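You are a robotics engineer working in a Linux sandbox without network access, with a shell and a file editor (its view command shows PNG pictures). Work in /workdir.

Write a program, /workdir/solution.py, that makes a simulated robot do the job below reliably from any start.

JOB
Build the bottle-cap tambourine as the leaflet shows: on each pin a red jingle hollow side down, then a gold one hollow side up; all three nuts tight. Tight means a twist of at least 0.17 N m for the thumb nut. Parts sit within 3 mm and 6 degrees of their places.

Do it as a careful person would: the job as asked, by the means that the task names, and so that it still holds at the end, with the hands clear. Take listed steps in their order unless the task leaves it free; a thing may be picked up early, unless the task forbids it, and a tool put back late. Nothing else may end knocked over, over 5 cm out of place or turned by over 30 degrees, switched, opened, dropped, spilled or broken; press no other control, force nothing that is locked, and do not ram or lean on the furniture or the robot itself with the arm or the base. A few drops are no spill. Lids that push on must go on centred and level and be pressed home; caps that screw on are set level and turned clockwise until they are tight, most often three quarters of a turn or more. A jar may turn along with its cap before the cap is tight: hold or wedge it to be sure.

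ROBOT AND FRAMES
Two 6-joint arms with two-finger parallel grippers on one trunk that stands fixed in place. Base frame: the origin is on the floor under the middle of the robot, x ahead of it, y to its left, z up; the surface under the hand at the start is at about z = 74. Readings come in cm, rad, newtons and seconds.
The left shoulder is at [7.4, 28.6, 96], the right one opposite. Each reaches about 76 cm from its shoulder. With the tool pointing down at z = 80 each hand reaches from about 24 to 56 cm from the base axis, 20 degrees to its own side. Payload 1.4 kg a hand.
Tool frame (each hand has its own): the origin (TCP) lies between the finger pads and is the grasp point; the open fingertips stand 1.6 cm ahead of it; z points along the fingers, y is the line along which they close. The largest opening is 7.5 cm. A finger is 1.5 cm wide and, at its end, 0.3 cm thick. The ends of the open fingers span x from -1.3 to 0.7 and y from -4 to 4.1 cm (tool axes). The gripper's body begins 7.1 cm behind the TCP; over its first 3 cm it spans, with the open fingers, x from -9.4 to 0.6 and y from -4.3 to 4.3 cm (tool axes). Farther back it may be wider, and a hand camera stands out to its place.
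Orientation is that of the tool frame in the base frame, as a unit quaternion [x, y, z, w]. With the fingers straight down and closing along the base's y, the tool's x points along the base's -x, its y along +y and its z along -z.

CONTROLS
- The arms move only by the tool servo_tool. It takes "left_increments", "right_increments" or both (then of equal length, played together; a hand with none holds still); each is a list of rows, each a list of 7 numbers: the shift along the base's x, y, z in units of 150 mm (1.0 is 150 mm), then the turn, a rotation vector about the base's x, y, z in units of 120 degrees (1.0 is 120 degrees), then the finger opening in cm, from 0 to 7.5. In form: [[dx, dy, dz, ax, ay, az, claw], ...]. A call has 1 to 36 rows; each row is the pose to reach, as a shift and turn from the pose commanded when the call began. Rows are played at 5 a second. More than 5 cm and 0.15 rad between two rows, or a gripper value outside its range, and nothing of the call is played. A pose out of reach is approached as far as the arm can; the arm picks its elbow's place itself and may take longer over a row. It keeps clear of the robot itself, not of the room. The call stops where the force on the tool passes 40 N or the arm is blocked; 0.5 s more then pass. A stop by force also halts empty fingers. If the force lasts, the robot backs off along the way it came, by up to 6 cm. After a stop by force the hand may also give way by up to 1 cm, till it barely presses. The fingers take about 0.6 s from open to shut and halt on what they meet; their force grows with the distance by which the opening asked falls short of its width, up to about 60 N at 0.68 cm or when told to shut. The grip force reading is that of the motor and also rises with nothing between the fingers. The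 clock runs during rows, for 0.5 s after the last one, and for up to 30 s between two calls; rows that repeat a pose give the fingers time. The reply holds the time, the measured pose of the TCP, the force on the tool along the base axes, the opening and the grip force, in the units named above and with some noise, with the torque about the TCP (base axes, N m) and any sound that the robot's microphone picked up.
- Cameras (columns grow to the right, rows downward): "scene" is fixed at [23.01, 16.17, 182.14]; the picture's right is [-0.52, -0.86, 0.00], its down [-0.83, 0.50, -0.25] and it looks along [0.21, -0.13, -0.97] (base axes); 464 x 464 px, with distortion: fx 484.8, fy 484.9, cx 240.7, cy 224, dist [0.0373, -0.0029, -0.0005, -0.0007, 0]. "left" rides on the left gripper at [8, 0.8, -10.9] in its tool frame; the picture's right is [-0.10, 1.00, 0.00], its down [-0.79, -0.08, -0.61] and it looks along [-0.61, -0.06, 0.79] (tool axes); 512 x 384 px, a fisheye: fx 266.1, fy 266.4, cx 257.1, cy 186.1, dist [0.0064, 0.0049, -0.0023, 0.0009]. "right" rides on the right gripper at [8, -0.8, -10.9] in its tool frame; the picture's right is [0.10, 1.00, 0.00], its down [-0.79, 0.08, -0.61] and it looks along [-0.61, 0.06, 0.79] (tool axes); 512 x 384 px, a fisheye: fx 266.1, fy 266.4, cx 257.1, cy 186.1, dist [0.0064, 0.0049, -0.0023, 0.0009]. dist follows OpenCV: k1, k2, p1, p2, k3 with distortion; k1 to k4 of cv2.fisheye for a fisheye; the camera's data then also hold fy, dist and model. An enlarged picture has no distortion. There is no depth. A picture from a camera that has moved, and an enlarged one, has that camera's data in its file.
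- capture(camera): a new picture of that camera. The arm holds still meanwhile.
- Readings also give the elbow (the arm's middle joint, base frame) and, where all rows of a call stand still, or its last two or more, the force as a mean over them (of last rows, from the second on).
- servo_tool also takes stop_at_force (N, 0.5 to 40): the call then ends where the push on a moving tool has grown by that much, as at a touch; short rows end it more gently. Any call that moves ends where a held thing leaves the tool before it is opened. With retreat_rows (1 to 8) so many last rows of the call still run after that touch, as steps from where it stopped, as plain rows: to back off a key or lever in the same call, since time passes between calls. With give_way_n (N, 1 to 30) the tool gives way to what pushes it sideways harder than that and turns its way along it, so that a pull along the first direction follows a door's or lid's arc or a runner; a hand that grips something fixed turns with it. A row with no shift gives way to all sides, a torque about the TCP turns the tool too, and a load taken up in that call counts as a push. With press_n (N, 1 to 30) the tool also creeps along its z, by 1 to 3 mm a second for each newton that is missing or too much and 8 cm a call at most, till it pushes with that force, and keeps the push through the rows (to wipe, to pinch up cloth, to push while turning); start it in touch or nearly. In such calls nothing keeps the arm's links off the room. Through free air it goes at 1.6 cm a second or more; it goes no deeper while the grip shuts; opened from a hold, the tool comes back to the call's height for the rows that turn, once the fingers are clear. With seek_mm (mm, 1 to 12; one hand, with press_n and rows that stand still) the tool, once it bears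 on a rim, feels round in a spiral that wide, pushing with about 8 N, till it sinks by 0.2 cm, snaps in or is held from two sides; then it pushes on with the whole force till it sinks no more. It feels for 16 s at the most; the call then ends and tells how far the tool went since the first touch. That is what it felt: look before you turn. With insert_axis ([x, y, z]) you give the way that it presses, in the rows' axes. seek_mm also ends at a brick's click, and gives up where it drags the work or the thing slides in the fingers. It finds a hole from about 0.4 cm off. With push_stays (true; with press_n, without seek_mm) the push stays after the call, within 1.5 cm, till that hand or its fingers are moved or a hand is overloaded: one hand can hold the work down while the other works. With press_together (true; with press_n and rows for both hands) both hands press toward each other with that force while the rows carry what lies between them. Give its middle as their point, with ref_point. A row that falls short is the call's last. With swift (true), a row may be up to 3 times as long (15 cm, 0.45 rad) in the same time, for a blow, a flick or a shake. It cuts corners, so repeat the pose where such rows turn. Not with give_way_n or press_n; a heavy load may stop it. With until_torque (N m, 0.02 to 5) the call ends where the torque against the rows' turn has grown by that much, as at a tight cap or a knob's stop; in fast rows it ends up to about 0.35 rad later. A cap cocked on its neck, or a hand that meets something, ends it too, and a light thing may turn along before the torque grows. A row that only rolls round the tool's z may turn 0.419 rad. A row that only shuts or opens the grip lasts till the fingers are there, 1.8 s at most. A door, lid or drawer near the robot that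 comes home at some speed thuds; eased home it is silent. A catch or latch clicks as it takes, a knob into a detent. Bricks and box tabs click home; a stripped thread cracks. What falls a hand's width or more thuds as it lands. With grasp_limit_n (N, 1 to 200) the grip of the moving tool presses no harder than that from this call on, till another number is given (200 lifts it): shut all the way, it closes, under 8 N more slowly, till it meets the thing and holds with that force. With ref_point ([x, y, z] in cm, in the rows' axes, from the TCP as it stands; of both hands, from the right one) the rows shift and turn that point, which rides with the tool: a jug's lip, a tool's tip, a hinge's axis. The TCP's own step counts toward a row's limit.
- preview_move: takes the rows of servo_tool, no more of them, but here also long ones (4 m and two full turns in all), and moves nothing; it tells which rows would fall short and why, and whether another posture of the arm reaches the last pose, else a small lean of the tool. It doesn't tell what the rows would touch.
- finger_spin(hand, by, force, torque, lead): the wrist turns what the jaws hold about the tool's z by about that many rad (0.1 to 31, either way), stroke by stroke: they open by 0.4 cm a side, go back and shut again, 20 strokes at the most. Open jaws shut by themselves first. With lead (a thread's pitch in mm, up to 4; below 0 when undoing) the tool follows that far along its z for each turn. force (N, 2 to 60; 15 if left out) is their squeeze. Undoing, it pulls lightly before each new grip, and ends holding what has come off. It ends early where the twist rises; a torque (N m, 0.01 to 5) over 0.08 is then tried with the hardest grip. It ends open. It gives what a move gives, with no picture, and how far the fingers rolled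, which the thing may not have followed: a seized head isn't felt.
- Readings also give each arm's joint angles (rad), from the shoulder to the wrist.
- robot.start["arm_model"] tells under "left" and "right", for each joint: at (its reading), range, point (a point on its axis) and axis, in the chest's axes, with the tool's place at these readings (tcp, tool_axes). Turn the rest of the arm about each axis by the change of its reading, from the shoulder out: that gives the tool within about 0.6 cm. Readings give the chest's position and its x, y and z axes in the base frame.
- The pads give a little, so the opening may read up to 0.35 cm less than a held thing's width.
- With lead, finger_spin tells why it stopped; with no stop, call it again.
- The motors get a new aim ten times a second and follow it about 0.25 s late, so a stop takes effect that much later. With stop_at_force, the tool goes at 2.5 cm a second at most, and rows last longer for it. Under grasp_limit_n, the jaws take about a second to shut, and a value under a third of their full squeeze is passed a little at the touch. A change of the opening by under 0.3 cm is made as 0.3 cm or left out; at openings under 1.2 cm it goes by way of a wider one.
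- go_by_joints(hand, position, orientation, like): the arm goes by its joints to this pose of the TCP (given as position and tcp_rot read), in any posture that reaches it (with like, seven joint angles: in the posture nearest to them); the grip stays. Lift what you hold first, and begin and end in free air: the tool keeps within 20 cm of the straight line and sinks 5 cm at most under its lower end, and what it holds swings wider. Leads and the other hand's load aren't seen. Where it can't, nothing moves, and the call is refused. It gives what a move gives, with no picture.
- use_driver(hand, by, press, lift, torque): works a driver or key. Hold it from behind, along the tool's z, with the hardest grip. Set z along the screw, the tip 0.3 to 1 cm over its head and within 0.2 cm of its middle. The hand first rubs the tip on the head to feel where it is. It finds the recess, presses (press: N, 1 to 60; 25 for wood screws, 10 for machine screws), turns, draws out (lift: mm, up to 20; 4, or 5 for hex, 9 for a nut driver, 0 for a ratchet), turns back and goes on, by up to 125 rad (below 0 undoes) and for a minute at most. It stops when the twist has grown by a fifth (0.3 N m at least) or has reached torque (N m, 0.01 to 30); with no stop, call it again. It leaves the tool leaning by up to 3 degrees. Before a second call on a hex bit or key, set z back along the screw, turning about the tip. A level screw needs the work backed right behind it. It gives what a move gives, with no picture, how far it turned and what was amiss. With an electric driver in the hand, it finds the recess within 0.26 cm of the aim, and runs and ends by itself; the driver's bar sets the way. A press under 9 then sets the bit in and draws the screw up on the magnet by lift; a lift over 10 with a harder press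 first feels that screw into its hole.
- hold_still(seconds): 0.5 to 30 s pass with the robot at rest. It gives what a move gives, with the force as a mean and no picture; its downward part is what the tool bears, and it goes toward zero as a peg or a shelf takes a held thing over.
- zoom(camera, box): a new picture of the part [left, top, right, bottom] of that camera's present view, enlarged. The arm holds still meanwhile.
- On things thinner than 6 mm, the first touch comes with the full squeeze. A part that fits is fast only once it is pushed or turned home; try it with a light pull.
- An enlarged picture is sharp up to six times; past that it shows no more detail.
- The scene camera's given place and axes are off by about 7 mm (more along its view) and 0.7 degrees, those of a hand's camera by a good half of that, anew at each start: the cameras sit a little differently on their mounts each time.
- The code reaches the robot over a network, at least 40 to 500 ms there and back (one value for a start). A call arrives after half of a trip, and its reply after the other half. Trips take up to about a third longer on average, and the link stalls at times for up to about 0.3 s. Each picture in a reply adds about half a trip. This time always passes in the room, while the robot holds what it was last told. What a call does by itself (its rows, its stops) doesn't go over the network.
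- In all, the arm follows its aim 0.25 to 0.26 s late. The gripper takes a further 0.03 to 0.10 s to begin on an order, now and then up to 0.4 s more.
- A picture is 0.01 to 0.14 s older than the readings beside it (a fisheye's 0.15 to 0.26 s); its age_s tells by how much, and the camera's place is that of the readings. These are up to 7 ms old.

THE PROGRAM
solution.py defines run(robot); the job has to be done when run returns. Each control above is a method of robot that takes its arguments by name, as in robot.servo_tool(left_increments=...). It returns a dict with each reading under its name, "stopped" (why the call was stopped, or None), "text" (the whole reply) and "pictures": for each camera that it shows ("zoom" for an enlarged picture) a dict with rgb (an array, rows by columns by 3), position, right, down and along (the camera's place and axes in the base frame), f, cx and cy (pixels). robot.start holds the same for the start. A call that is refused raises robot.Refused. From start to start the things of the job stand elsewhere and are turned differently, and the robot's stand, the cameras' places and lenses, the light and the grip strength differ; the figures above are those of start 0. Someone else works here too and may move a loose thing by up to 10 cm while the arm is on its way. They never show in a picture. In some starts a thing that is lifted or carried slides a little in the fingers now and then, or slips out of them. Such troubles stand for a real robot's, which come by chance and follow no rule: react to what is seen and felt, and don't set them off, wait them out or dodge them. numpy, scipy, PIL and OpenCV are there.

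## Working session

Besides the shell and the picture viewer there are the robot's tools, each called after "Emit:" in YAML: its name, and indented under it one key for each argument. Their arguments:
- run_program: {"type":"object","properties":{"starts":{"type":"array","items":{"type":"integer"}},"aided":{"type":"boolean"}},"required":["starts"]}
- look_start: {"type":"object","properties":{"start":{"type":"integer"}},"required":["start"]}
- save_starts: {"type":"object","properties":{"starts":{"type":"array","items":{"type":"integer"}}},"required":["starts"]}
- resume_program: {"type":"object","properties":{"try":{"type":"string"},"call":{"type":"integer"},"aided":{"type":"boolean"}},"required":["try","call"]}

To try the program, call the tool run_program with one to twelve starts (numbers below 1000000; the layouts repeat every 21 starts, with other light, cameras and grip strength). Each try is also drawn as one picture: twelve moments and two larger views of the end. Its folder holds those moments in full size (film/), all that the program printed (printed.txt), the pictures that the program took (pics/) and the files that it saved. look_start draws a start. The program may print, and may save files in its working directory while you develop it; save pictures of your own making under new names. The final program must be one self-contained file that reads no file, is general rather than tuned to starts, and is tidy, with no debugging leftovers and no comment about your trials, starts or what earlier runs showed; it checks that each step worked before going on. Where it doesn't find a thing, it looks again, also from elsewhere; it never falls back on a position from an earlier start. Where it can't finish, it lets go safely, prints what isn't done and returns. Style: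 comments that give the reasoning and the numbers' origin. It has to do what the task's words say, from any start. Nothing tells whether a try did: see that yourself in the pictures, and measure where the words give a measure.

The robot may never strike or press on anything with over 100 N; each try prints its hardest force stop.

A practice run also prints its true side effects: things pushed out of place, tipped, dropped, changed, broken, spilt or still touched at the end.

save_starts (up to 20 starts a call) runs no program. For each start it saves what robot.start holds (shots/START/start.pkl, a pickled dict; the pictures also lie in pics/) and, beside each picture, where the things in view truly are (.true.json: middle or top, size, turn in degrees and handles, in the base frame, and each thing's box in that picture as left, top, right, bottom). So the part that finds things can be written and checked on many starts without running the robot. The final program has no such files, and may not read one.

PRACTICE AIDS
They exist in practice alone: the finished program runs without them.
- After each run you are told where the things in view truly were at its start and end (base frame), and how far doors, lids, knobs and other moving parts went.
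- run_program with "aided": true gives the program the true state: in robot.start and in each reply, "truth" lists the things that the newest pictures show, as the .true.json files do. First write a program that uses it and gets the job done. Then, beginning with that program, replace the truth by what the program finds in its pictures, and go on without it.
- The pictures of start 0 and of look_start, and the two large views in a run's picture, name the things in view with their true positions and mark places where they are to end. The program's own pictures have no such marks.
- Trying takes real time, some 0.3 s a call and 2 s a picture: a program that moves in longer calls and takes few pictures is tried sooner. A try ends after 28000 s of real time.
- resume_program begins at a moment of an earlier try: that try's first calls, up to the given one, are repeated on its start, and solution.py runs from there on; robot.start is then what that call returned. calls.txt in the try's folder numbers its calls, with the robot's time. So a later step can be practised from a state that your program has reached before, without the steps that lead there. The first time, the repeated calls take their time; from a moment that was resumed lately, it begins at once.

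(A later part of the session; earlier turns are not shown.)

```bash
cd /workdir; cat src/10_base.py src/20_vision.py
```

```text
from contextlib import suppress
from functools import cache, cached_property

import cv2
import numpy as np
from scipy import ndimage
from scipy.optimize import least_squares, nnls
from scipy.spatial.transform import Rotation

TABLE = 74.0
UP = np.array([0.0, 0.0, 1.0])

# The kit's measures (cm). Eight posts stand 45 degrees apart; counted from a bolt they are:
BOLTS, PINS = (0, 3, 6), (1, 2, 4, 5, 7)
HOOP_OUTER, HOOP_INNER, HOOP_THICK, POST_RING = 10.0, 6.6, 0.9, 8.3
BOLT_HIGH, BOLT_RADIUS, PIN_HIGH, PIN_RADIUS = 4.4, 0.28, 2.7, 0.17
HOOP_TOP, STAND_TOP = TABLE + HOOP_THICK, TABLE + 1.5
FINGERTIP = 1.6         # from the TCP to the ends of the fingers


class Trouble(Exception):
    """A step that could not be done."""


class Stopped(Trouble):
    """A move that ended early."""


# ---------------------------------------------------------------- geometry

def turn(vector):
    return cv2.Rodrigues(np.asarray(vector, float))[0]


def turn_of(R):
    return Rotation.from_matrix(R).as_rotvec()


def pose(R, p):
    T = np.eye(4)
    T[:3, :3], T[:3, 3] = R, p
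    return T


def flat_pose(p, yaw=0.0):
    return pose(turn([0, 0, yaw]), p)


def shifted(T, by):
    return pose(T[:3, :3], T[:3, 3] + by)


def raised(T, by):
    return shifted(T, by * UP)


def at_height(T, z):
    return raised(T, z - T[2, 3])


def inverse(T):
    return pose(T[:3, :3].T, -T[:3, :3].T @ T[:3, 3])


def apply(T, points):
    return np.asarray(points, float) @ T[:3, :3].T + T[:3, 3]


def squared_up(R):
    u, _, vt = np.linalg.svd(R)
    return u @ vt


def gap(A, B):
    """Shift and turn that lead from pose B to pose A."""
    return np.r_[A[:3, 3] - B[:3, 3], turn_of(A[:3, :3] @ B[:3, :3].T)]


def between(A, B, share):
    d = gap(B, A) * share
    return pose(turn(d[3:]) @ A[:3, :3], A[:3, 3] + d[:3])


def yaw_of(T):
    return np.arctan2(T[1, 0], T[0, 0])


def heading(angle):
    return np.array([np.cos(angle), np.sin(angle), 0.0])


def wrapped(angle, period=2 * np.pi):
    return (angle + period / 2) % period - period / 2


def apart(a, b):
    """Distance on the table."""
    return np.hypot(a[0] - b[0], a[1] - b[1])


def hand_axes(yaw, lean=0.0):
    """Fingers down, closing level; the hand camera looks toward yaw and the fingertips lean that way."""
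    return turn([0, 0, yaw]) @ turn([0, -lean, 0]) @ np.diag([-1.0, 1.0, -1.0])


def camera_pose(picture):
    axes = np.array([picture["right"], picture["down"], picture["along"]], float).T
    return pose(squared_up(axes), picture["position"])


# ---------------------------------------------------------------- pictures

def ramp(x, low, high):
    return np.clip((x - low) / (high - low), 0, 1)


def sample(image, uv):
    """Values at pixel positions (any shape, last axis u, v); NaN outside the picture."""
    uv = np.asarray(uv, np.float32)
    flat = np.atleast_3d(uv) if uv.ndim == 3 else uv.reshape(1, -1, 2)
    values = cv2.remap(image, flat[..., 0], flat[..., 1], cv2.INTER_LINEAR,
                       borderMode=cv2.BORDER_CONSTANT, borderValue=(np.nan,) * 4)
    return values.reshape(uv.shape[:-1] + image.shape[2:])


class View:
    """A hand camera's picture, with the joint angles it was taken at."""

    def __init__(self, arm, picture):
        self.arm, self.q, self.rgb = arm, arm.q.copy(), picture["rgb"]
        self.focal = np.array([picture["f"], picture.get("fy", picture["f"])])
        self.middle = np.array([picture["cx"], picture["cy"]])
        self.fisheye = np.array(picture["dist"][:4]) if picture.get("model") == "fisheye" else None
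        self.layers = {}

    @property
    def pose(self):
        return self.arm.pose_at(self.q) @ self.arm.mount

    def bend(self, angle):
        return angle * (1 + np.polyval(np.r_[self.fisheye[::-1], 0], angle * angle))

    def pixels(self, points):
        """Pixels of points given in the camera's frame."""
        xy, z = points[..., :2], points[..., 2:]
        if self.fisheye is None:
            return xy / np.maximum(z, 1e-3) * self.focal + self.middle
        r = np.linalg.norm(xy, axis=-1, keepdims=True) + 1e-9
        return xy / r * self.bend(np.minimum(np.arctan2(r, z), 1.6)) * self.focal + self.middle

    def project(self, points):
        return self.pixels(apply(inverse(self.pose), points))

    def rays(self, uv):
        """Directions, in the camera's frame, of pixels."""
        xy = (np.asarray(uv, float) - self.middle) / self.focal
        r = np.linalg.norm(xy, axis=-1, keepdims=True) + 1e-9
        if self.fisheye is None:
            angle = np.arctan(r)
        else:
            angles = np.linspace(0, 1.6, 200)
            angle = np.interp(r, self.bend(angles), angles)
        return np.concatenate([xy / r * np.sin(angle), np.cos(angle)], -1)

    def on_level(self, uv, z):
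        """Where pixels lie on the level plane at height z."""
        T = self.pose
        rays = self.rays(uv) @ T[:3, :3].T
        return T[:3, 3] + rays * (z - T[2, 3]) / np.minimum(rays[..., 2:], -0.05)

    def layer(self, name):
        """Colour layers; the table is (1, 1, 1), which takes out the camera's cast and gain."""
        if name not in self.layers:
            self.layers[name] = LAYERS[name](self.layer, self).astype(np.float32)
        return self.layers[name]


# warm is (R - B) / sum and rosy (R - G) / sum. Pale wood lies near (0.12, 0.05), brass and gold at
# (0.33, 0.10), the beads at (0.20, 0.13), the red jingles at (0.45, 0.45) and teal at (-0.2, -0.2).
LAYERS = {
    "colour": lambda get, view: view.rgb / view.arm.grey,
    "light": lambda get, view: get("colour").mean(2),
    "bright": lambda get, view: 1.5 * np.log(get("light") + 0.05),
    "contrast": lambda get, view: get("colour") @ np.array([[1, 0.7, 0.12], [0, -0.7, 0.12], [-1, 0, 0.12]]),
    "warm": lambda get, view: get("colour") @ [1, 0, -1] / (3 * get("light") + 0.15),
    "rosy": lambda get, view: get("colour") @ [1, -1, 0] / (3 * get("light") + 0.15),
    "hue": lambda get, view: get("rosy") / np.maximum(get("warm"), 0.03),
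    "plain": lambda get, view: ramp(np.hypot(get("warm"), get("rosy")), 0.08, 0.025),
    "table": lambda get, view: ramp(np.hypot(get("warm"), get("rosy")), 0.045, 0.025) * ramp(get("light"), 0.3, 0.4),
    "wood": lambda get, view: ramp(get("warm"), 0.02, 0.08) * ramp(get("rosy"), 0.2, 0.14),
    "teal": lambda get, view: ramp(get("rosy"), -0.04, -0.12) * ramp(get("warm") - get("rosy"), -0.14, -0.08),
    "not teal": lambda get, view: 1 - get("teal"),
    "red": lambda get, view: ramp(get("rosy"), 0.12, 0.25) * ramp(get("hue"), 0.7, 0.85),
    "gold": lambda get, view: ramp(get("warm") - 1.2 * get("rosy"), 0.07, 0.16),
    "brown": lambda get, view: ramp(get("rosy"), 0.025, 0.08) * ramp(get("hue"), 0.42, 0.56) * ramp(get("rosy"), 0.3, 0.22),
}


def table_grey(views):
    """The commonest near-grey colour where the views look at the middle of the work area."""
    x, y = np.meshgrid(np.arange(38, 62.0), np.arange(-40, 40.0))
    points = np.stack([x, y, np.full_like(x, TABLE)], -1)
    rgb = np.vstack([sample(v.rgb.astype(np.float32), v.project(points)).reshape(-1, 3) for v in views])
    rgb = rgb[np.nan_to_num(rgb.mean(1)) > 80]
    tint = rgb @ np.array([[1, 1], [0, -1], [-1, 0]]) / rgb.sum(1, keepdims=True)
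    counts = np.histogram2d(*tint.T, bins=41, range=[[-0.082, 0.082]] * 2)[0]
    peak = np.unravel_index(ndimage.gaussian_filter(counts, 1).argmax(), counts.shape)
    return np.median(rgb[np.abs(tint - (np.array(peak) - 20) * 0.004).max(1) < 0.012], axis=0)


# ---------------------------------------------------------------- shapes
# A shape maps the camera's place, in the thing's own frame, to sets of edge points:
# (points, tangents, outward directions, the layer that falls off going outward).

def circle(radius, z, count):
    angles = (np.arange(count) + 0.5) * 2 * np.pi / count
    out = np.c_[np.cos(angles), np.sin(angles), np.zeros(count)]
    return out * radius + z * UP, np.cross(UP, out), out


def ring_edges(eye, colour):
    """Outline of a hoop whose top is at z = 0, and the brink above each side that the camera sees."""
    edges = []
    for radius, sign in ((HOOP_OUTER, 1), (HOOP_INNER, -1)):
        top, along, out = circle(radius, 0, 140)
        facing = sign * ((eye - top) * out).sum(1) / np.linalg.norm(eye - top, axis=1)
        edges.append((top - np.outer(facing > 0, UP * HOOP_THICK), along, sign * out, colour))
        edges.append((top[facing > 0.2], along[facing > 0.2], sign * out[facing > 0.2], "bright"))
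    return edges


def rod_edges(eye, feet, radius, low, high, colour):
    """Both flanks of upright rods."""
    axis = np.array([foot + z * UP for foot in feet for z in np.arange(low, high, 0.15)]).reshape(-1, 3)
    toward = (eye - axis) * [1, 1, 0]
    level = np.maximum(np.linalg.norm(toward, axis=1, keepdims=True), radius * 1.01)
    toward, sine = toward / level, radius / level
    flanks = [sine * toward + s * np.sqrt(1 - sine ** 2) * np.cross(UP, toward) for s in (1, -1)]
    return [(axis + radius * out, np.tile(UP, (len(axis), 1)), out, colour) for out in flanks]


def turned_edges(eye, profile, colour, at=np.zeros(3), count=72):
    """Outline of a convex body of revolution: in each direction, the circle that stands out farthest."""
    eye = eye - at
    sight = -eye / np.linalg.norm(eye)
    across = np.cross(sight, [0.01, 0.02, 1])
    across /= np.linalg.norm(across)
    ways = circle(1, 0, count)[2][:, :2] @ np.array([across, np.cross(sight, across)])
    rims = np.vstack([circle(r, z, 180)[0] for r, z in profile])
    best = rims[(((rims - eye) / ((rims - eye) @ sight)[:, None]) @ ways.T).argmax(0)]
    return [(best + at, np.cross(sight, ways), ways, colour)]


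def hole_edges(radius, z, colour=None, at=np.zeros(3), count=24):
    """A deep hole is dark; through one in thin metal, something other than its colour shows."""
    rim, along, out = circle(radius, z, count)
    return [(rim + at, along, -out, colour or "bright")]


def post_at(k):
    return POST_RING * heading(k * np.pi / 4)


def post_high(k):
    return PIN_HIGH if k in PINS else BOLT_HIGH


def bolt_end_edges(eye):
    """The end of a bolt, its tip at z = 0, against the teal hoop."""
    (points, along, out, layer), = turned_edges(eye, [(0.19, 0), (0.29, -0.1)], "not teal", count=32)
    upper = out[:, 2] > 0
    return [(points[upper], along[upper], out[upper], layer)] + rod_edges(eye, [np.zeros(3)], 0.29, -1.1, -0.1, layer)


def teal_edges(eye, holes=True):
    return ring_edges(eye, "teal") + [edge for k in range(8 * holes) for edge in hole_edges(0.375, 0, "any", post_at(k), 16)]


# ---------------------------------------------------------------- fitting shapes to pictures

def seek_edges(view, uv, normals, reach, layer, fine):
    """Along each normal, the offset (px) at which the layer falls off, and its weight.

    A fine search takes the steepest change of colour there, which blur and shading don't shift.
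    """
    step = max(0.5, reach / 16)
    blur = max(1.6, reach / 12 / step)
    skip = int(round(1.5 * blur)) + 1
    s = np.arange(-int(reach / step) - skip - 1, int(reach / step) + skip + 2) * step
    lines = uv[:, None] + s[:, None] * normals[:, None]
    beside = normals[:, None, ::-1] * [1.2, -1.2]
    colour, value = (sum(sample(view.layer(name), lines + k * beside) for k in (-1, 0, 1)) / 3
                     for name in ("contrast", "light" if layer == "any" else layer))
    slope = np.linalg.norm(ndimage.gaussian_filter1d(colour if fine else 0.2 * value[..., None], blur, axis=1, order=1), axis=2) * blur
    fall = np.full_like(value, 0.5) if layer == "any" else np.roll(value, skip, 1) - np.roll(value, -skip, 1)
    peak = (slope >= np.roll(slope, 1, 1)) & (slope >= np.roll(slope, -1, 1)) & (np.abs(s) <= reach)
    quality = np.nan_to_num(ramp(slope, 0.002, 0.012) * ramp(fall, 0.1, 0.5)) * peak
    score = quality * np.nan_to_num(np.sqrt(slope) * np.minimum(fall, 1)) * np.exp(-(s / reach) ** 2)
    rows, best = np.arange(len(uv)), np.clip(score.argmax(1), 1, len(s) - 2)
    a, b, c = (np.nan_to_num(slope[rows, best + k]) for k in (-1, 0, 1))
    offset = s[best] + 0.5 * step * np.clip((a - c) / np.minimum(a - 2 * b + c, -1e-9), -1, 1)
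    return offset, quality[rows, best]


class Fit:
    """A shape's pose in a camera's frame, drawn onto the edges of the picture.

    slack is how far (cm, rad; the thing's own axes) the first guess may be off, and reach how far (cm)
    edges are sought at first. The search narrows from there to about two pixels.
    """

    def __init__(self, view, shape, guess, slack, reach, rough=0.0):
        self.view, M, moved = view, guess, np.zeros(6)
        scale = view.focal[0] / np.linalg.norm(guess[:3, 3])
        finest = max(2.0, rough * scale)
        reaches = [max(reach * scale, finest)] * 2
        while reaches[-1] > finest:
            reaches.append(max(reaches[-1] * 0.65, finest))
        prior = np.diag(1 / np.array(slack, float) ** 2)
        for reach in reaches + [finest]:
            A, offset, quality, uv = self.measure(shape, M, reach, reach <= max(5, 1.6 * finest))
            noise, x = max(reach / 3, 0.8), np.zeros(6)
            for share in (1.2, 0.9, 0.7, 0.55, 0.5, 0.5):
                w = quality * np.clip(1 - ((offset - A @ x) / (share * reach)) ** 2, 0, 1) ** 2
                self.certainty = A.T @ (A * w[:, None]) / noise ** 2
                x = np.linalg.solve(self.certainty + prior, A.T @ (w * offset) / noise ** 2 - prior @ moved)
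            M, moved = M @ pose(turn(x[3:]), x[:3]), moved + x
        self.local, self.found = M, uv[w > 0.3]
        self.share = len(self.found) / max(len(uv), 30)     # of the edge points that lie in the picture

    def measure(self, shape, M, reach, fine):
        view, rows = self.view, []
        for points, along, out, layer in shape(inverse(M)[:3, 3]):
            if not len(points) or (layer in ("bright", "any") and not fine):
                continue
            C = apply(M, points)
            uv = view.pixels(C)
            J = np.stack([(view.pixels(C + e * 1e-3) - uv) * 1e3 for e in M[:3, :3].T], -1)
            normals = np.einsum("nij,nj->ni", J, along)[:, ::-1] * [1, -1]
            normals /= np.linalg.norm(normals, axis=1, keepdims=True) + 1e-9
            normals *= np.sign(np.einsum("nij,nj,ni->n", J, out, normals))[:, None]
            slopes = np.einsum("ni,nij->nj", normals, J)
            offset, quality = seek_edges(view, uv, normals, reach, layer, fine)
            inside = np.all((uv > 4) & (uv < np.array(view.rgb.shape[1::-1]) - 5), axis=1)
            rows.append([part[inside] for part in (np.c_[slopes, np.cross(points, slopes)], offset, quality,
                                                   uv + normals * offset[:, None])])
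        return [np.concatenate(part) for part in zip(*rows)]

    @property
    def pose(self):
        return self.view.pose @ self.local


def fit_at(view, shape, T, slack, reach, rough=0.0):
    """Fit from a guess given in the base frame."""
    return Fit(view, shape, inverse(view.pose) @ T, slack, reach, rough)


# ---------------------------------------------------------------- finding things

GRID = 0.5      # cm a cell in maps of the table
GRID_X, GRID_Y = np.meshgrid(np.arange(10, 95, GRID), np.arange(-80, 80, GRID), indexing="ij")


def from_above(view, layer, z):
    """A layer laid out on the plane at height z; NaN where the picture doesn't show it."""
    return sample(view.layer(layer), view.project(np.stack([GRID_X, GRID_Y, np.full_like(GRID_X, z)], -1)))


def spot_ring(view, colour, z):
    """Best place for a hoop of this colour, and the share of a perfect match that it has."""
    r = np.hypot(*np.meshgrid(*[np.arange(-12, 12.1, GRID)] * 2))
    band = (r > HOOP_INNER) & (r < HOOP_OUTER)
    rims = ((r > HOOP_INNER - 2.5) & (r < HOOP_INNER - 0.5), (r > HOOP_OUTER + 0.5) & (r < HOOP_OUTER + 2))
    layout = np.nan_to_num(from_above(view, colour, z))
    on, inside, outside = (cv2.filter2D(layout, -1, (m / m.sum()).astype(np.float32)) for m in (band, *rims))
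    score = on - np.maximum(inside, outside)
    best = np.unravel_index(score.argmax(), score.shape)
    return np.array([GRID_X[best], GRID_Y[best], z]), score[best]


def spot_yaw(fits, capped):
    """The hoop's turn. Pins are brass and bolts colourless; on the teal hoop only the bolts or their nuts stand out."""
    angles = np.radians(np.arange(360))
    brass, steel = np.zeros(360), np.zeros(360)
    for fit in fits:
        M = fit.local @ flat_pose([0, 0, 0], -yaw_of(fit.pose))

        def along(layer, low, high, aside):
            rods = [[POST_RING * heading(a) + z * UP for z in np.linspace(low, high, 7)] for a in angles]
            values = np.nan_to_num(sample(fit.view.layer(layer), fit.view.pixels(apply(M, rods)))).mean(1)
            return np.maximum(values - np.maximum(np.roll(values, aside), np.roll(values, -aside)), 0)

        if capped:
            steel += along("not teal", 0.4, 1.2, 14)
        else:
            brass += along("gold", 0.3, 2.4, 4)
            steel += along("plain", 0.2, 1.0, 4)
    pin = ndimage.gaussian_filter1d(brass - steel, 1, mode="wrap")
    score = sum(np.roll(pin, -45 * k) for k in PINS) - sum(np.roll(pin, -45 * k) for k in BOLTS)
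    return angles[score.argmax()]


def spot_holes(view, M):
    """The turn (mod 45 degrees) of the teal hoop's eight holes: there the colour differs from that nearby."""
    points = circle(POST_RING, 0, 720)[0]
    colour = sample(view.layer("contrast"), view.pixels(apply(M, points)))
    odd = np.linalg.norm(colour - ndimage.median_filter(np.nan_to_num(colour), (41, 1), mode="wrap"), axis=1)
    odd = ndimage.uniform_filter1d(np.minimum(np.nan_to_num(odd), 0.06), 9, mode="wrap")      # a hole spans 5 degrees
    return np.radians((odd.reshape(8, 90).sum(0).argmax() + 0.5) / 2)


def scan_turn(view, M, rods, span):
    """The turn of a hoop (pose M in the camera's frame) at which most of its rods have an edge on both flanks.

    Bare steel mirrors what is around it, so only the edges' direction and spacing are used, not their sign.
    Returns the turn and how far it stands out from the best one elsewhere.
    """
    colour = view.layer("contrast")
    across, down = (ndimage.gaussian_filter(colour, (1.1, 1.1, 0), order=order) for order in ((0, 1, 0), (1, 0, 0)))
    turns = np.arange(-span, span, 0.002)
    score = np.zeros(len(turns))
    eye = inverse(M)[:3, 3]
    for k, radius, low, high in rods:
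        feet = POST_RING * np.array([heading(k * np.pi / 4 + a) for a in turns])
        aside = np.cross(UP, eye - feet)
        aside *= radius / np.linalg.norm(aside, axis=1, keepdims=True)
        heights = np.arange(low, high, 0.08)[:, None] * UP
        sides = [view.pixels(apply(M, (feet + s * aside)[:, None] + heights)) for s in (1, -1)]
        normal = sides[0] - sides[1]
        normal /= np.linalg.norm(normal, axis=2, keepdims=True)
        strengths = []
        for uv in sides:
            du, dv = (np.nan_to_num(sample(slope, uv)) for slope in (across, down))
            crossing, along = du * normal[..., :1] + dv * normal[..., 1:], du * normal[..., 1:] - dv * normal[..., :1]
            crossing, along = (np.linalg.norm(ndimage.uniform_filter1d(g, 5, axis=1), axis=2) for g in (crossing, along))
            strength = np.maximum(crossing - 1.5 * along, 0)
            strengths.append(strength / (strength + 0.012))
        shown = np.linalg.norm(np.diff(sides[0], axis=1), axis=2).mean() / 20       # long in the picture counts more
        score += shown * (strengths[0] * strengths[1]).sum(1)
    best = score.argmax()
    return turns[best], score[best] - np.max(score[np.abs(turns - turns[best]) > 0.02], initial=0)


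class Kind:
    """A small part: the circles (radius, height) of its outline and of its hole, and the height at which it waits.

    pads is the height at which it is taken, and how far the fingertips reach below that.
    mouth is the height at which a post enters its hole.
    """

    def __init__(self, name, colour, profile, hole, rest, pads, mouth=0.0):
        self.name, self.colour, self.profile, self.hole = name, colour, profile, hole
        self.rest, self.pads, self.mouth = rest, pads, mouth
        self.radius, self.high = np.max(profile, axis=0)
        self.opening = 2 * self.radius + 1.4
        self.jingle = rest > TABLE
        self.rough = 0.17 if self.jingle else 0.07      # teeth and corners stand out of the outline

    def edges(self, eye):
        edges = turned_edges(eye, self.profile, self.colour) + hole_edges(*self.hole, self.colour if self.jingle else None)
        return edges if self.jingle else edges + rod_edges(eye, [np.zeros(3)], self.radius, 0.15, self.high, self.colour)

    def grip(self, place, yaw, lean):
        """The hand's pose with its pads on a part that stands at place."""
        R = hand_axes(yaw, lean)
        pad = [0.5 * max(0, np.sin(lean)), 0, FINGERTIP - self.pads[1]]     # leaning fingers hold with their lower corner
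        return pose(R, place + self.pads[0] * UP - R @ pad)


RED = Kind("red jingle", "red", [(1.57, 0), (1.41, 0.46), (1.275, 0.61)], (0.316, 0.59), 76.2, (0.1, 0.65), 0.56)
GOLD = Kind("gold jingle", "gold", [(1.275, 0), (1.41, 0.15), (1.57, 0.61)], (0.316, 0.03), 76.7, (0.5, 0.65))
BEAD = Kind("bead", "brown", [(1.0, 0), (1.0, 2.2)], (0.36, 2.2), TABLE, (1.3, 0.8))
NUT = Kind("nut", "gold", [(1.236, 0), (1.236, 0.9)], (0.325, 0.9), TABLE, (0.6, 0.4))


def spot_parts(view, kind, z):
    """Patches of a kind's colour and size, if it lay at height z: (place, share of wood around it)."""
    mask = (ndimage.gaussian_filter(view.layer(kind.colour), 0.6) > 0.5).astype(np.uint8)
    labels, _ = ndimage.label(ndimage.binary_fill_holes(mask) if view.fisheye is None else mask)
    eye, found = view.pose[:3, 3], []
    for label, box in enumerate(ndimage.find_objects(labels), 1):
        if min(box[0].start, box[1].start) < 2 or box[0].stop > mask.shape[0] - 2 or box[1].stop > mask.shape[1] - 2:
            continue
        uv = np.argwhere(labels[box] == label)[:, ::-1] + [box[1].start, box[0].start]
        if len(uv) < 12:
            continue
        place = view.on_level(uv.mean(0), z + kind.high / 2) - UP * kind.high / 2
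        outline = view.project(place + turned_edges(eye - place, kind.profile, kind.colour, count=24)[0][0])
        model = cv2.convexHull(outline.astype(np.float32))
        area, middle = cv2.contourArea(model), outline.mean(0)
        within = np.mean([cv2.pointPolygonTest(model, (float(u), float(v)), True) > -1.5 for u, v in uv[::len(uv) // 40 + 1]])
        if not (0.5 < len(uv) / max(area, 1) < 1.6 and within > 0.75):
            continue
        around = middle + (outline - middle) * (1.3 + 2 / np.sqrt(area / np.pi))
        found.append((place, *(np.nan_to_num(sample(view.layer(n), around)).mean() for n in ("plain", "table"))))
    return found
```

```bash
cd /workdir; cat src/30_arm.py src/35_calibration.py src/38_room.py
```

```text
# ---------------------------------------------------------------- arms

JOINTS = [0, 1, 3, 4, 5, 6]     # the third entry of the readings is no joint
# Every exact move ends with the joints turning this way, so friction and backlash always sit on the
# same side. Joints 2 to 4 turn as they do when the hand sinks; 1 and 5 push the fingertips to
# opposite sides, as do 3 and 4, so a small correction in any direction needs no reversal.
FORWARD = np.array([1.0, 1.0, 1.0, -1.0, 1.0, 1.0])
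RUN_UP = np.array([0.016, 0.022, 0.020, 0.016, 0.016, 0.016])   # rad; twice the backlash and more
FRICTION = np.array([0.007, 0.022, 0.013, 0.013, 0.012, 0.012])  # rad that a joint trails; refined on the way


class Arm:
    """One arm. All poses taken and given are true ones: the readings with the calibration applied."""

    def __init__(self, robot, name):
        start = robot.start
        model = start["arm_model"][name]
        chest = np.array(start["chest axes"]).T
        origin = np.array(start["chest position"])
        self.robot, self.name = robot, name
        self.side = 1 if name == "left" else -1
        self.q0 = np.array(model["at"])[JOINTS]
        self.limits = np.array(model["range"])[JOINTS].T
        self.points = np.array(model["point"])[JOINTS] @ chest.T + origin
        self.axes = np.array(model["axis"])[JOINTS] @ chest.T
        self.axes /= np.linalg.norm(self.axes, axis=1)[:, None]
        self.tool0 = pose(squared_up(chest @ np.array(model["tool_axes"]).T), chest @ model["tcp"] + origin)
        self.base = self.points[0]
        self.roll_sense = np.sign(self.axes[5, 2])
        self.given_mount = inverse(self.tool0) @ camera_pose(start["pictures"][name])
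        self.mount = self.given_mount.copy()
        self.errors = np.zeros(10)
        self.forward = FORWARD * [1, 1, 1, 1, -self.side, 1]
        self.trail = np.array([FRICTION, FRICTION])     # when turning down, when turning up
        self.sense = np.zeros(6)
        self.q = self.q0.copy()
        self.command = self.tool0.copy()
        self.lost = False
        self.opening = 7.5
        self.take(start)
        self.lens = View(self, start["pictures"][name])

    # -- kinematics

    def chain(self, q):
        """Tool pose and Jacobian at joint angles q."""
        R, p = np.eye(3), np.zeros(3)
        points, axes = np.zeros((6, 3)), np.zeros((6, 3))
        for i in range(6):
            points[i], axes[i] = R @ self.points[i] + p, R @ self.axes[i]
            R = R @ turn(self.axes[i] * (q[i] - self.q0[i]))
            p = points[i] - R @ self.points[i]
        T = pose(R, p) @ self.tool0
        return T, np.vstack([np.cross(axes, T[:3, 3] - points).T, axes.T])

    def solve(self, T, q):
        """Joint angles for a tool pose, and by how much they miss it (cm; 1 rad counts as 20)."""
        weights = np.array([1, 1, 1, 20, 20, 20.0])
        for _ in range(50):
            at, J = self.chain(q)
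            miss = gap(T, at) * weights
            if np.abs(miss).max() < 3e-4:
                break
            J = J * weights[:, None]
            step = np.linalg.solve(J.T @ J + 0.02 * np.eye(6), J.T @ miss)
            q = np.clip(q + step * min(1, 0.3 / np.abs(step).max()), *self.limits)
        return q, np.abs(miss).max()

    def misreading(self, q):
        """True minus read joint angles: an offset each, and sag in step with the weight's lever."""
        levers = [np.sin(q[1]), np.sin(q[1] + q[2]), np.sin(q[1] + q[2] + q[3]), np.cos(q[4])]
        return self.errors[:6] + np.r_[0, self.errors[6:] * levers, 0]

    def pose_at(self, q):
        return self.chain(q + self.misreading(q))[0]

    def joints_for(self, T):
        """Read joint angles that put the tool truly at T; None where the arm has no room to work there."""
        bearing = self.bearing(T[:3, 3])
        roll = wrapped(np.arctan2(-T[0, 1], T[1, 1]) - bearing)
        true, miss = self.solve(T, np.array([-self.side * bearing, 0.6, 1.4, 1.0, 1.57, self.roll_sense * roll]))
        q = true - self.misreading(true - self.misreading(true))
        # The margins leave room for run-up and friction lead; the elbow must not lock straight.
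        roomy = np.all(q > self.limits[0] + [0.05, 0.05, 0.25, 0.05, 0.05, 0.05]) and np.all(q < self.limits[1] - 0.05)
        return q if miss < 0.02 and roomy else None

    def bend(self, *poses):
        """The least bend of the elbow (rad) at these poses; 0 if the arm does not get to one of them."""
        least = np.pi
        for T in poses:
            q = self.joints_for(T)
            if q is None:
                return 0.0
            least = min(least, q[2])
        return least

    def bearing(self, point):
        return np.arctan2(point[1] - self.base[1], point[0] - self.base[0])

    @property
    def pose(self):
        return self.pose_at(self.q)

    # -- motion

    def take(self, reply):
        """Keep the readings. Joints (0.1 degree steps) and pose (0.1 mm, 1 mrad) are merged by their precision."""
        self.reply = reply
        n = self.name
        self.width = reply[n + "_width"]
        self.read = pose(Rotation.from_quat(reply[n + "_tcp_rot"]).as_matrix(), reply[n + "_position"])
        q = np.radians(np.round(np.degrees(reply[n + "_joint angles"]), 1))[JOINTS]
        at, J = self.chain(q)
        weights = 1 / np.array([0.01, 0.01, 0.01, 0.001, 0.001, 0.001])
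        J = J * weights[:, None]
        self.q = q + np.linalg.solve(J.T @ J + np.eye(6) / 0.0005 ** 2, J.T @ (gap(self.read, at) * weights))

    def rows(self, poses):
        scale = [15.0] * 3 + [np.radians(120)] * 3
        return {self.name + "_increments": [[*map(float, gap(T, self.command) / scale), float(self.opening)] for T in poses]}

    def send(self, aims, **options):
        """Play commanded poses, cut into rows and calls that servo_tool accepts. Any stop is trouble."""
        poses, last = [], self.command
        for T in aims:
            d = gap(T, last) / (3 if options.get("swift") else 1)
            parts = int(max(np.linalg.norm(d[:3]) / 4.8, np.linalg.norm(d[3:]) / 0.145)) + 1
            poses += [between(last, T, (k + 1) / parts) for k in range(parts)]
            last = T
        for first in range(0, len(poses), 36):
            batch = poses[first:first + 36]
            reply = self.robot.servo_tool(**self.rows(batch), **options)
            self.take(reply)
            self.command = batch[-1]
            if reply["stopped"] or "out of reach" in reply["text"]:
                log("   ARM", reply["stopped"], [line for line in reply["text"].split("\n") if "out of reach" in line])
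                self.lost, self.sense = True, np.zeros(6)
                if reply["stopped"]:
                    self.command = self.read
                raise Stopped(reply["stopped"] or "the %s arm fell short" % self.name)

    def regain_track(self):
        """After a stop the commanded pose is unknown. go_by_joints takes an absolute one; it needs free air."""
        if self.lost:
            T = self.read
            self.take(self.robot.go_by_joints(hand=self.name, position=T[:3, 3].tolist(),
                                              orientation=Rotation.from_matrix(T[:3, :3]).as_quat().tolist(),
                                              like=list(self.reply[self.name + "_joint angles"])))
            self.command, self.sense, self.lost = T, np.zeros(6), False

    def rise(self, z, pace=2.0):
        """Straight up to height z at least; where the command is unknown, by steps from wherever it is."""
        if not self.lost and self.pose[2, 3] < z - 0.5:
            self.move(at_height(self.pose, z), pace=pace, free=False)
        for _ in range(3):
            if self.lost and self.pose[2, 3] < z - 1:
                with suppress(Stopped):
                    self.send([raised(self.command, z - self.pose[2, 3])])
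        self.regain_track()

    def has_room(self, *poses):
        """Whether the robot would go through these poses without meeting itself."""
        joints = [self.joints_for(T) for T in poses]
        if any(q is None for q in joints):
            return False
        text = self.robot.preview_move(**self.rows([self.chain(q)[0] for q in joints]))["text"]
        return "short" not in text

    @staticmethod
    def load(q):
        """The shoulder's friction grows with the weight's lever."""
        return np.array([1, 0.6 + 0.6 * np.sin(q[1]), 1, 1, 1, 1])

    def lead(self, q):
        """How far each command has to be ahead of its joint; a resting joint's lies midway, so it can't creep."""
        down, up = self.trail * self.load(q)
        return (up - down) / 2 + self.sense * (up + down) / 2

    def follow(self, path, rest=0, free=True, **options):
        """Run through joint angles, each joint's command leading by what its friction makes it trail.

        After rest rows the leads are taken back, so that nothing creeps on while a picture is taken.
        """
        aims, last, run, self.sense = [], self.q, np.zeros(6), np.zeros(6)
        for q in path:
            moving = np.abs(q - last) > 0.003
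            sense = np.where(moving, np.sign(q - last), self.sense)
            run = np.where(sense == self.sense, run, 0) + np.abs(q - last) * moving
            self.sense, last = sense, np.where(moving, q, last)
            aims.append(self.chain(q + self.lead(q))[0])
        sense = self.sense
        if rest:
            self.sense = np.zeros(6)
            aims += aims[-1:] * rest + [self.chain(path[-1] + self.lead(path[-1]))[0]]
        self.send(aims, **options)
        if free and rest and not self.lost:
            short = np.clip((path[-1] - self.q) * sense, -0.012, 0.012) * (run > 0.012)
            self.trail[(sense > 0).astype(int), range(6)] += 0.25 * short

    def relax(self):
        """Bring the command back to where the arm is, so that it doesn't spring when the fingers open."""
        self.follow([self.q], free=False)

    def path_through(self, poses, pace, q=None):
        """Joint angles along straight lines, at pace cm a row, eased at both ends."""
        q = self.q if q is None else q
        corners = [self.pose_at(q), *poses]
        lengths = [max(np.linalg.norm(d[:3]), 30 * np.linalg.norm(d[3:]), 1e-3)
                   for d in (gap(b, a) for a, b in zip(corners, corners[1:]))]
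        marks = np.r_[0, np.cumsum(lengths)]
        rows = int(np.ceil(marks[-1] / pace * 1.2)) + 1
        s = np.arange(1, rows + 1) / rows
        path = []
        for at in marks[-1] * (0.4 * s + 0.6 * s * s * (3 - 2 * s)):
            leg = min(np.searchsorted(marks, at) - 1, len(lengths) - 1)
            T = between(corners[leg], corners[leg + 1], (at - marks[leg]) / lengths[leg])
            true = self.solve(T, q + self.misreading(q))[0]
            q = true - self.misreading(true - self.misreading(q))
            q = np.clip(q, self.limits[0] + [0.03, 0.03, 0.2, 0.03, 0.03, 0.03], self.limits[1] - 0.03)
            path.append(q)
        return path

    def move(self, *poses, pace=3.5, rest=0, free=True):
        self.follow(self.path_through(poses, pace), rest, free)

    def run_in(self, goal, joints=1):
        """The end of an exact move: the chosen joints come to their goal turning forward."""
        return [goal - joints * self.forward * RUN_UP * (1 - share) for share in (0, 0, 0.35, 0.65, 0.85, 1)]

    def arrive(self, *poses, pace=3.5):
        """Move through poses and come to rest at the last one."""
        goal = self.joints_for(poses[-1])
        if goal is None:
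            raise Trouble("the %s arm cannot reach %s" % (self.name, np.round(poses[-1][:3, 3], 1)))
        end = self.run_in(goal)
        self.follow(self.path_through([*poses[:-1], self.pose_at(end[0])], pace) + end[1:], rest=2)

    def way_to(self, T, z):
        """Poses that lead to T over height z. The joints' halfway pose makes the wrist roll the way it can."""
        above = at_height(T, max(z, T[2, 3]))
        goal = self.joints_for(above)
        if goal is None:
            raise Trouble("the %s arm cannot reach %s" % (self.name, np.round(T[:3, 3], 1)))
        start, middle = self.pose, self.pose_at((self.q + goal) / 2)
        if apart(start[:3, 3], T[:3, 3]) < 3 and abs(self.q[5] - goal[5]) < 0.3:
            return [at_height(T, max(start[2, 3], T[2, 3])), T]
        return [at_height(P, max(z, P[2, 3])) for P in (start, middle)] + [above, T]

    # The last centimetre onto a post is made by the shoulder alone. With several joints turning, each
    # sticks and slips in its own time and the hand wobbles by 1 to 3 mm; one joint's arc is always the same.

    def sunk(self, q, point, z):
        """Joint angles after the shoulder has brought a point of the tool's frame to height z."""
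        for _ in range(2):
            step = np.eye(6)[1] * 0.01
            here, there = (apply(self.pose_at(a), point)[2] for a in (q, q + step))
            q = q + step * (z - here) / (there - here)
        return q

    def landing(self, q, points, targets):
        """By how much (level, cm) the shoulder's arc would bring each point beside its target."""
        return np.array([(apply(self.pose_at(self.sunk(q, p, t[2])), p) - t)[:2] for p, t in zip(points, targets)])

    def aim(self, points, targets, within):
        """Trim the wrist till the points would land on their targets; the finest joints that can do it are used.

        The wrist's pitch comes to rest about 0.7 mm off its goal, at random, so strokes are repeated till one hits.
        """
        for trial in range(12):
            miss = self.landing(self.q, points, targets)
            if np.linalg.norm(miss, axis=1).max() < within * (1 + trial / 12):
                return True
            effects = np.array([(self.landing(self.q + 0.01 * e, points, targets) - miss).ravel() * 100 for e in np.eye(6)[3:]]).T
            for joints in ([2], [1], [0], [1, 2], [0, 2], [0, 1], [0, 1, 2]):
                step = np.zeros(3)
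                step[joints] = np.linalg.lstsq(effects[:, joints], -miss.ravel(), rcond=None)[0]
                left = np.linalg.norm(miss + (effects @ step).reshape(-1, 2), axis=1).max()
                if left < 0.7 * within and np.abs(step).max() < 0.07:
                    break
            step = np.r_[0, 0, 0, step]
            if np.abs(step).max() > 0.07:
                return False
            self.follow(self.run_in(self.q + step, step != 0), rest=2)
        return False

    def sink(self, point, z, then):
        """The shoulder lowers a point to height z, and the whole arm goes on to the pose then."""
        low = self.sunk(self.q, point, z)
        arc = list(np.linspace(self.q, low, int(abs(low[1] - self.q[1]) / 0.008) + 3)[1:])
        self.follow(arc + [low] + self.path_through([then], 0.4, low), rest=1, free=False)

    def fingers(self, opening, **options):
        self.opening = opening
        self.send([self.command], **options)

    def grip(self, force, width):
        """Shut the fingers on a thing that wide; the pads give by up to 0.35 cm."""
        self.fingers(0, grasp_limit_n=force)
        log("   width", self.width, self.reply[self.name + "_grip_force"])
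        if not width - 0.45 < self.width < width + 0.3:
            raise Trouble("the %s fingers shut at %.1f cm instead of %.1f" % (self.name, self.width, width))

    # -- sight

    def capture(self):
        return View(self, self.robot.capture(camera=self.name)["pictures"][self.name])

    def zoom(self, middle, half):
        """Enlarge the square around a pixel, kept inside the picture."""
        u, v = np.clip(middle, half, np.array(self.lens.rgb.shape[1::-1]) - half)
        box = [int(round(x)) for x in (u - half, v - half, u + half, v + half)]
        return View(self, self.robot.zoom(camera=self.name, box=box)["pictures"]["zoom"])

    def zoom_on(self, point, half):
        return self.zoom(self.lens.pixels(apply(inverse(self.pose @ self.mount), point)), half)


# ---------------------------------------------------------------- calibration

TIP_X, TIP_Z, TIP_SPAN = 0.61, 1.27, 7.83     # the open fingertips' ends as the camera sees them (tool frame)


def find_fingertips(views):
    """The point between the open fingertips in the camera's frame, from equal zooms of different backgrounds."""
    view, given = views[0], views[0].arm.given_mount
    bright = np.max([v.layer("light") for v in views], axis=0)      # only the fingers stay dark in all
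    rays = []
    for side in (1, -1):
        x, y = np.meshgrid(np.arange(-2.5, 2, 0.01), np.arange(-1.6, 1.6, 0.01), indexing="ij")
        patch = apply(inverse(given), np.stack([x + TIP_X, y + side * TIP_SPAN / 2, np.full_like(x, TIP_Z)], -1))
        light = np.nan_to_num(sample(bright, view.pixels(patch)), nan=1)
        level = (np.percentile(light, 4) + np.percentile(light[x > 0], 40)) / 2
        labels = ndimage.label(light < level)[0]
        finger = labels == np.bincount(labels[:60][labels[:60] > 0], minlength=2).argmax()
        end = finger & (x > x[finger].max() - 0.15)
        rays.append(patch[end].mean(0) / np.linalg.norm(patch[end].mean(0)))
    across = TIP_SPAN * given[1, :3]
    lengths = np.linalg.lstsq(np.c_[rays[0], -rays[1]], across, rcond=None)[0]
    return (rays[0] * lengths[0] + rays[1] * lengths[1]) / 2


def calibrate(arms, sightings):
    """Find each arm's joint errors and camera tilt such that all sightings of each hoop agree and lie level.

    sightings maps the height of a hoop's top to its fits. Returns each fit's misfit in standard deviations.
    """
    spread = np.r_[[0.03] * 6, [0.008] * 4, [0.003] * 3]     # rad: offsets of a few degrees, sag, camera tilt
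    usual = np.r_[[0] * 6, 0.012, 0, 0.01, 0.01, [0] * 3]     # the weight bends the arm down
    fits = [(z, fit) for z, group in sightings.items() for fit in group]
    roots = []
    for _, fit in fits:
        eye = inverse(fit.local)[:3, 3]
        doubt = np.linalg.inv(fit.certainty + np.eye(6)) * 4 + np.diag(np.r_[[0.06] * 3, [0.002] * 3] ** 2)    # backlash
        doubt[:3, :3] += np.outer(eye, eye) * (eye @ eye) * (0.06 / fit.view.focal[0]) ** 2     # range, from the size
        roots.append(np.linalg.cholesky(np.linalg.inv(doubt)).T)
    levels = [z for z, group in sightings.items() if group]

    def misfits(x):
        for arm, own in zip(arms, x[:26].reshape(2, 13) * spread + usual):
            R = turn(own[10:]) @ arm.given_mount[:3, :3]
            arm.errors, arm.mount = own[:10], pose(R, [TIP_X, 0, TIP_Z] - R @ arm.fingertips)
        centres = dict(zip(levels, x[26:].reshape(-1, 2)))
        return np.array([root @ gap(inverse(flat_pose([*centres[z], z], yaw_of(fit.pose))) @ fit.pose, np.eye(4))
                         for (z, fit), root in zip(fits, roots)])

    def cost(x):
        m = misfits(x)
        soft = (1 + (m * m).sum(1, keepdims=True) / 25) ** -0.35     # a wrong fit mustn't spoil the rest
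        return np.r_[(m * soft).ravel(), x[:26]]

    start = np.r_[np.zeros(26), *[np.median([f.pose[:2, 3] for f in sightings[z]], axis=0) for z in levels]]
    return np.linalg.norm(misfits(least_squares(cost, start, xtol=1e-4, ftol=1e-4).x), axis=1)


# ---------------------------------------------------------------- room for the hand

@cache
def hand_points(opening):
    """Points on the hand's outside (tool frame). The fingers are plates that flare away from the camera."""
    points = [[x, y, -7.1] for x in np.linspace(-9.4, 0.6, 8) for y in np.linspace(-4.3, 4.3, 7)]
    points += [[x, y, z] for x, z in ((8, -10.7), (9.6, -12.4)) for y in (-2, 0, 2)]
    for z in np.linspace(FINGERTIP, -5, 10):
        far, thick = (np.interp(z, [-5, -4, -2.5, 0, FINGERTIP], v) for v in ([-9.4, -7, -4.8, -2.7, -1.3], [2.2, 1.8, 1.3, 0.7, 0.3]))
        for x in np.arange(0.7, far - 0.1, -0.5):
            points += [[x, side * (opening / 2 + y), z] for side in (1, -1) for y in (0, thick / 2, thick)]
    return np.array(points)


def ring_discs(centre, top):
    """Obstacles are upright discs: x, y, radius, height of the top."""
    return [[*(centre + POST_RING * heading(a))[:2], 1.7, top] for a in np.arange(0, 2 * np.pi, 0.15)]


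def clearance(points, discs):
    """The least distance of any point from any disc, sideways or upward."""
    discs = np.reshape(discs, (-1, 4))
    sideways = np.linalg.norm(points[:, None, :2] - discs[:, :2], axis=2) - discs[:, 2]
    return np.maximum(sideways, points[:, 2:] - discs[:, 3]).min(initial=np.inf)
```

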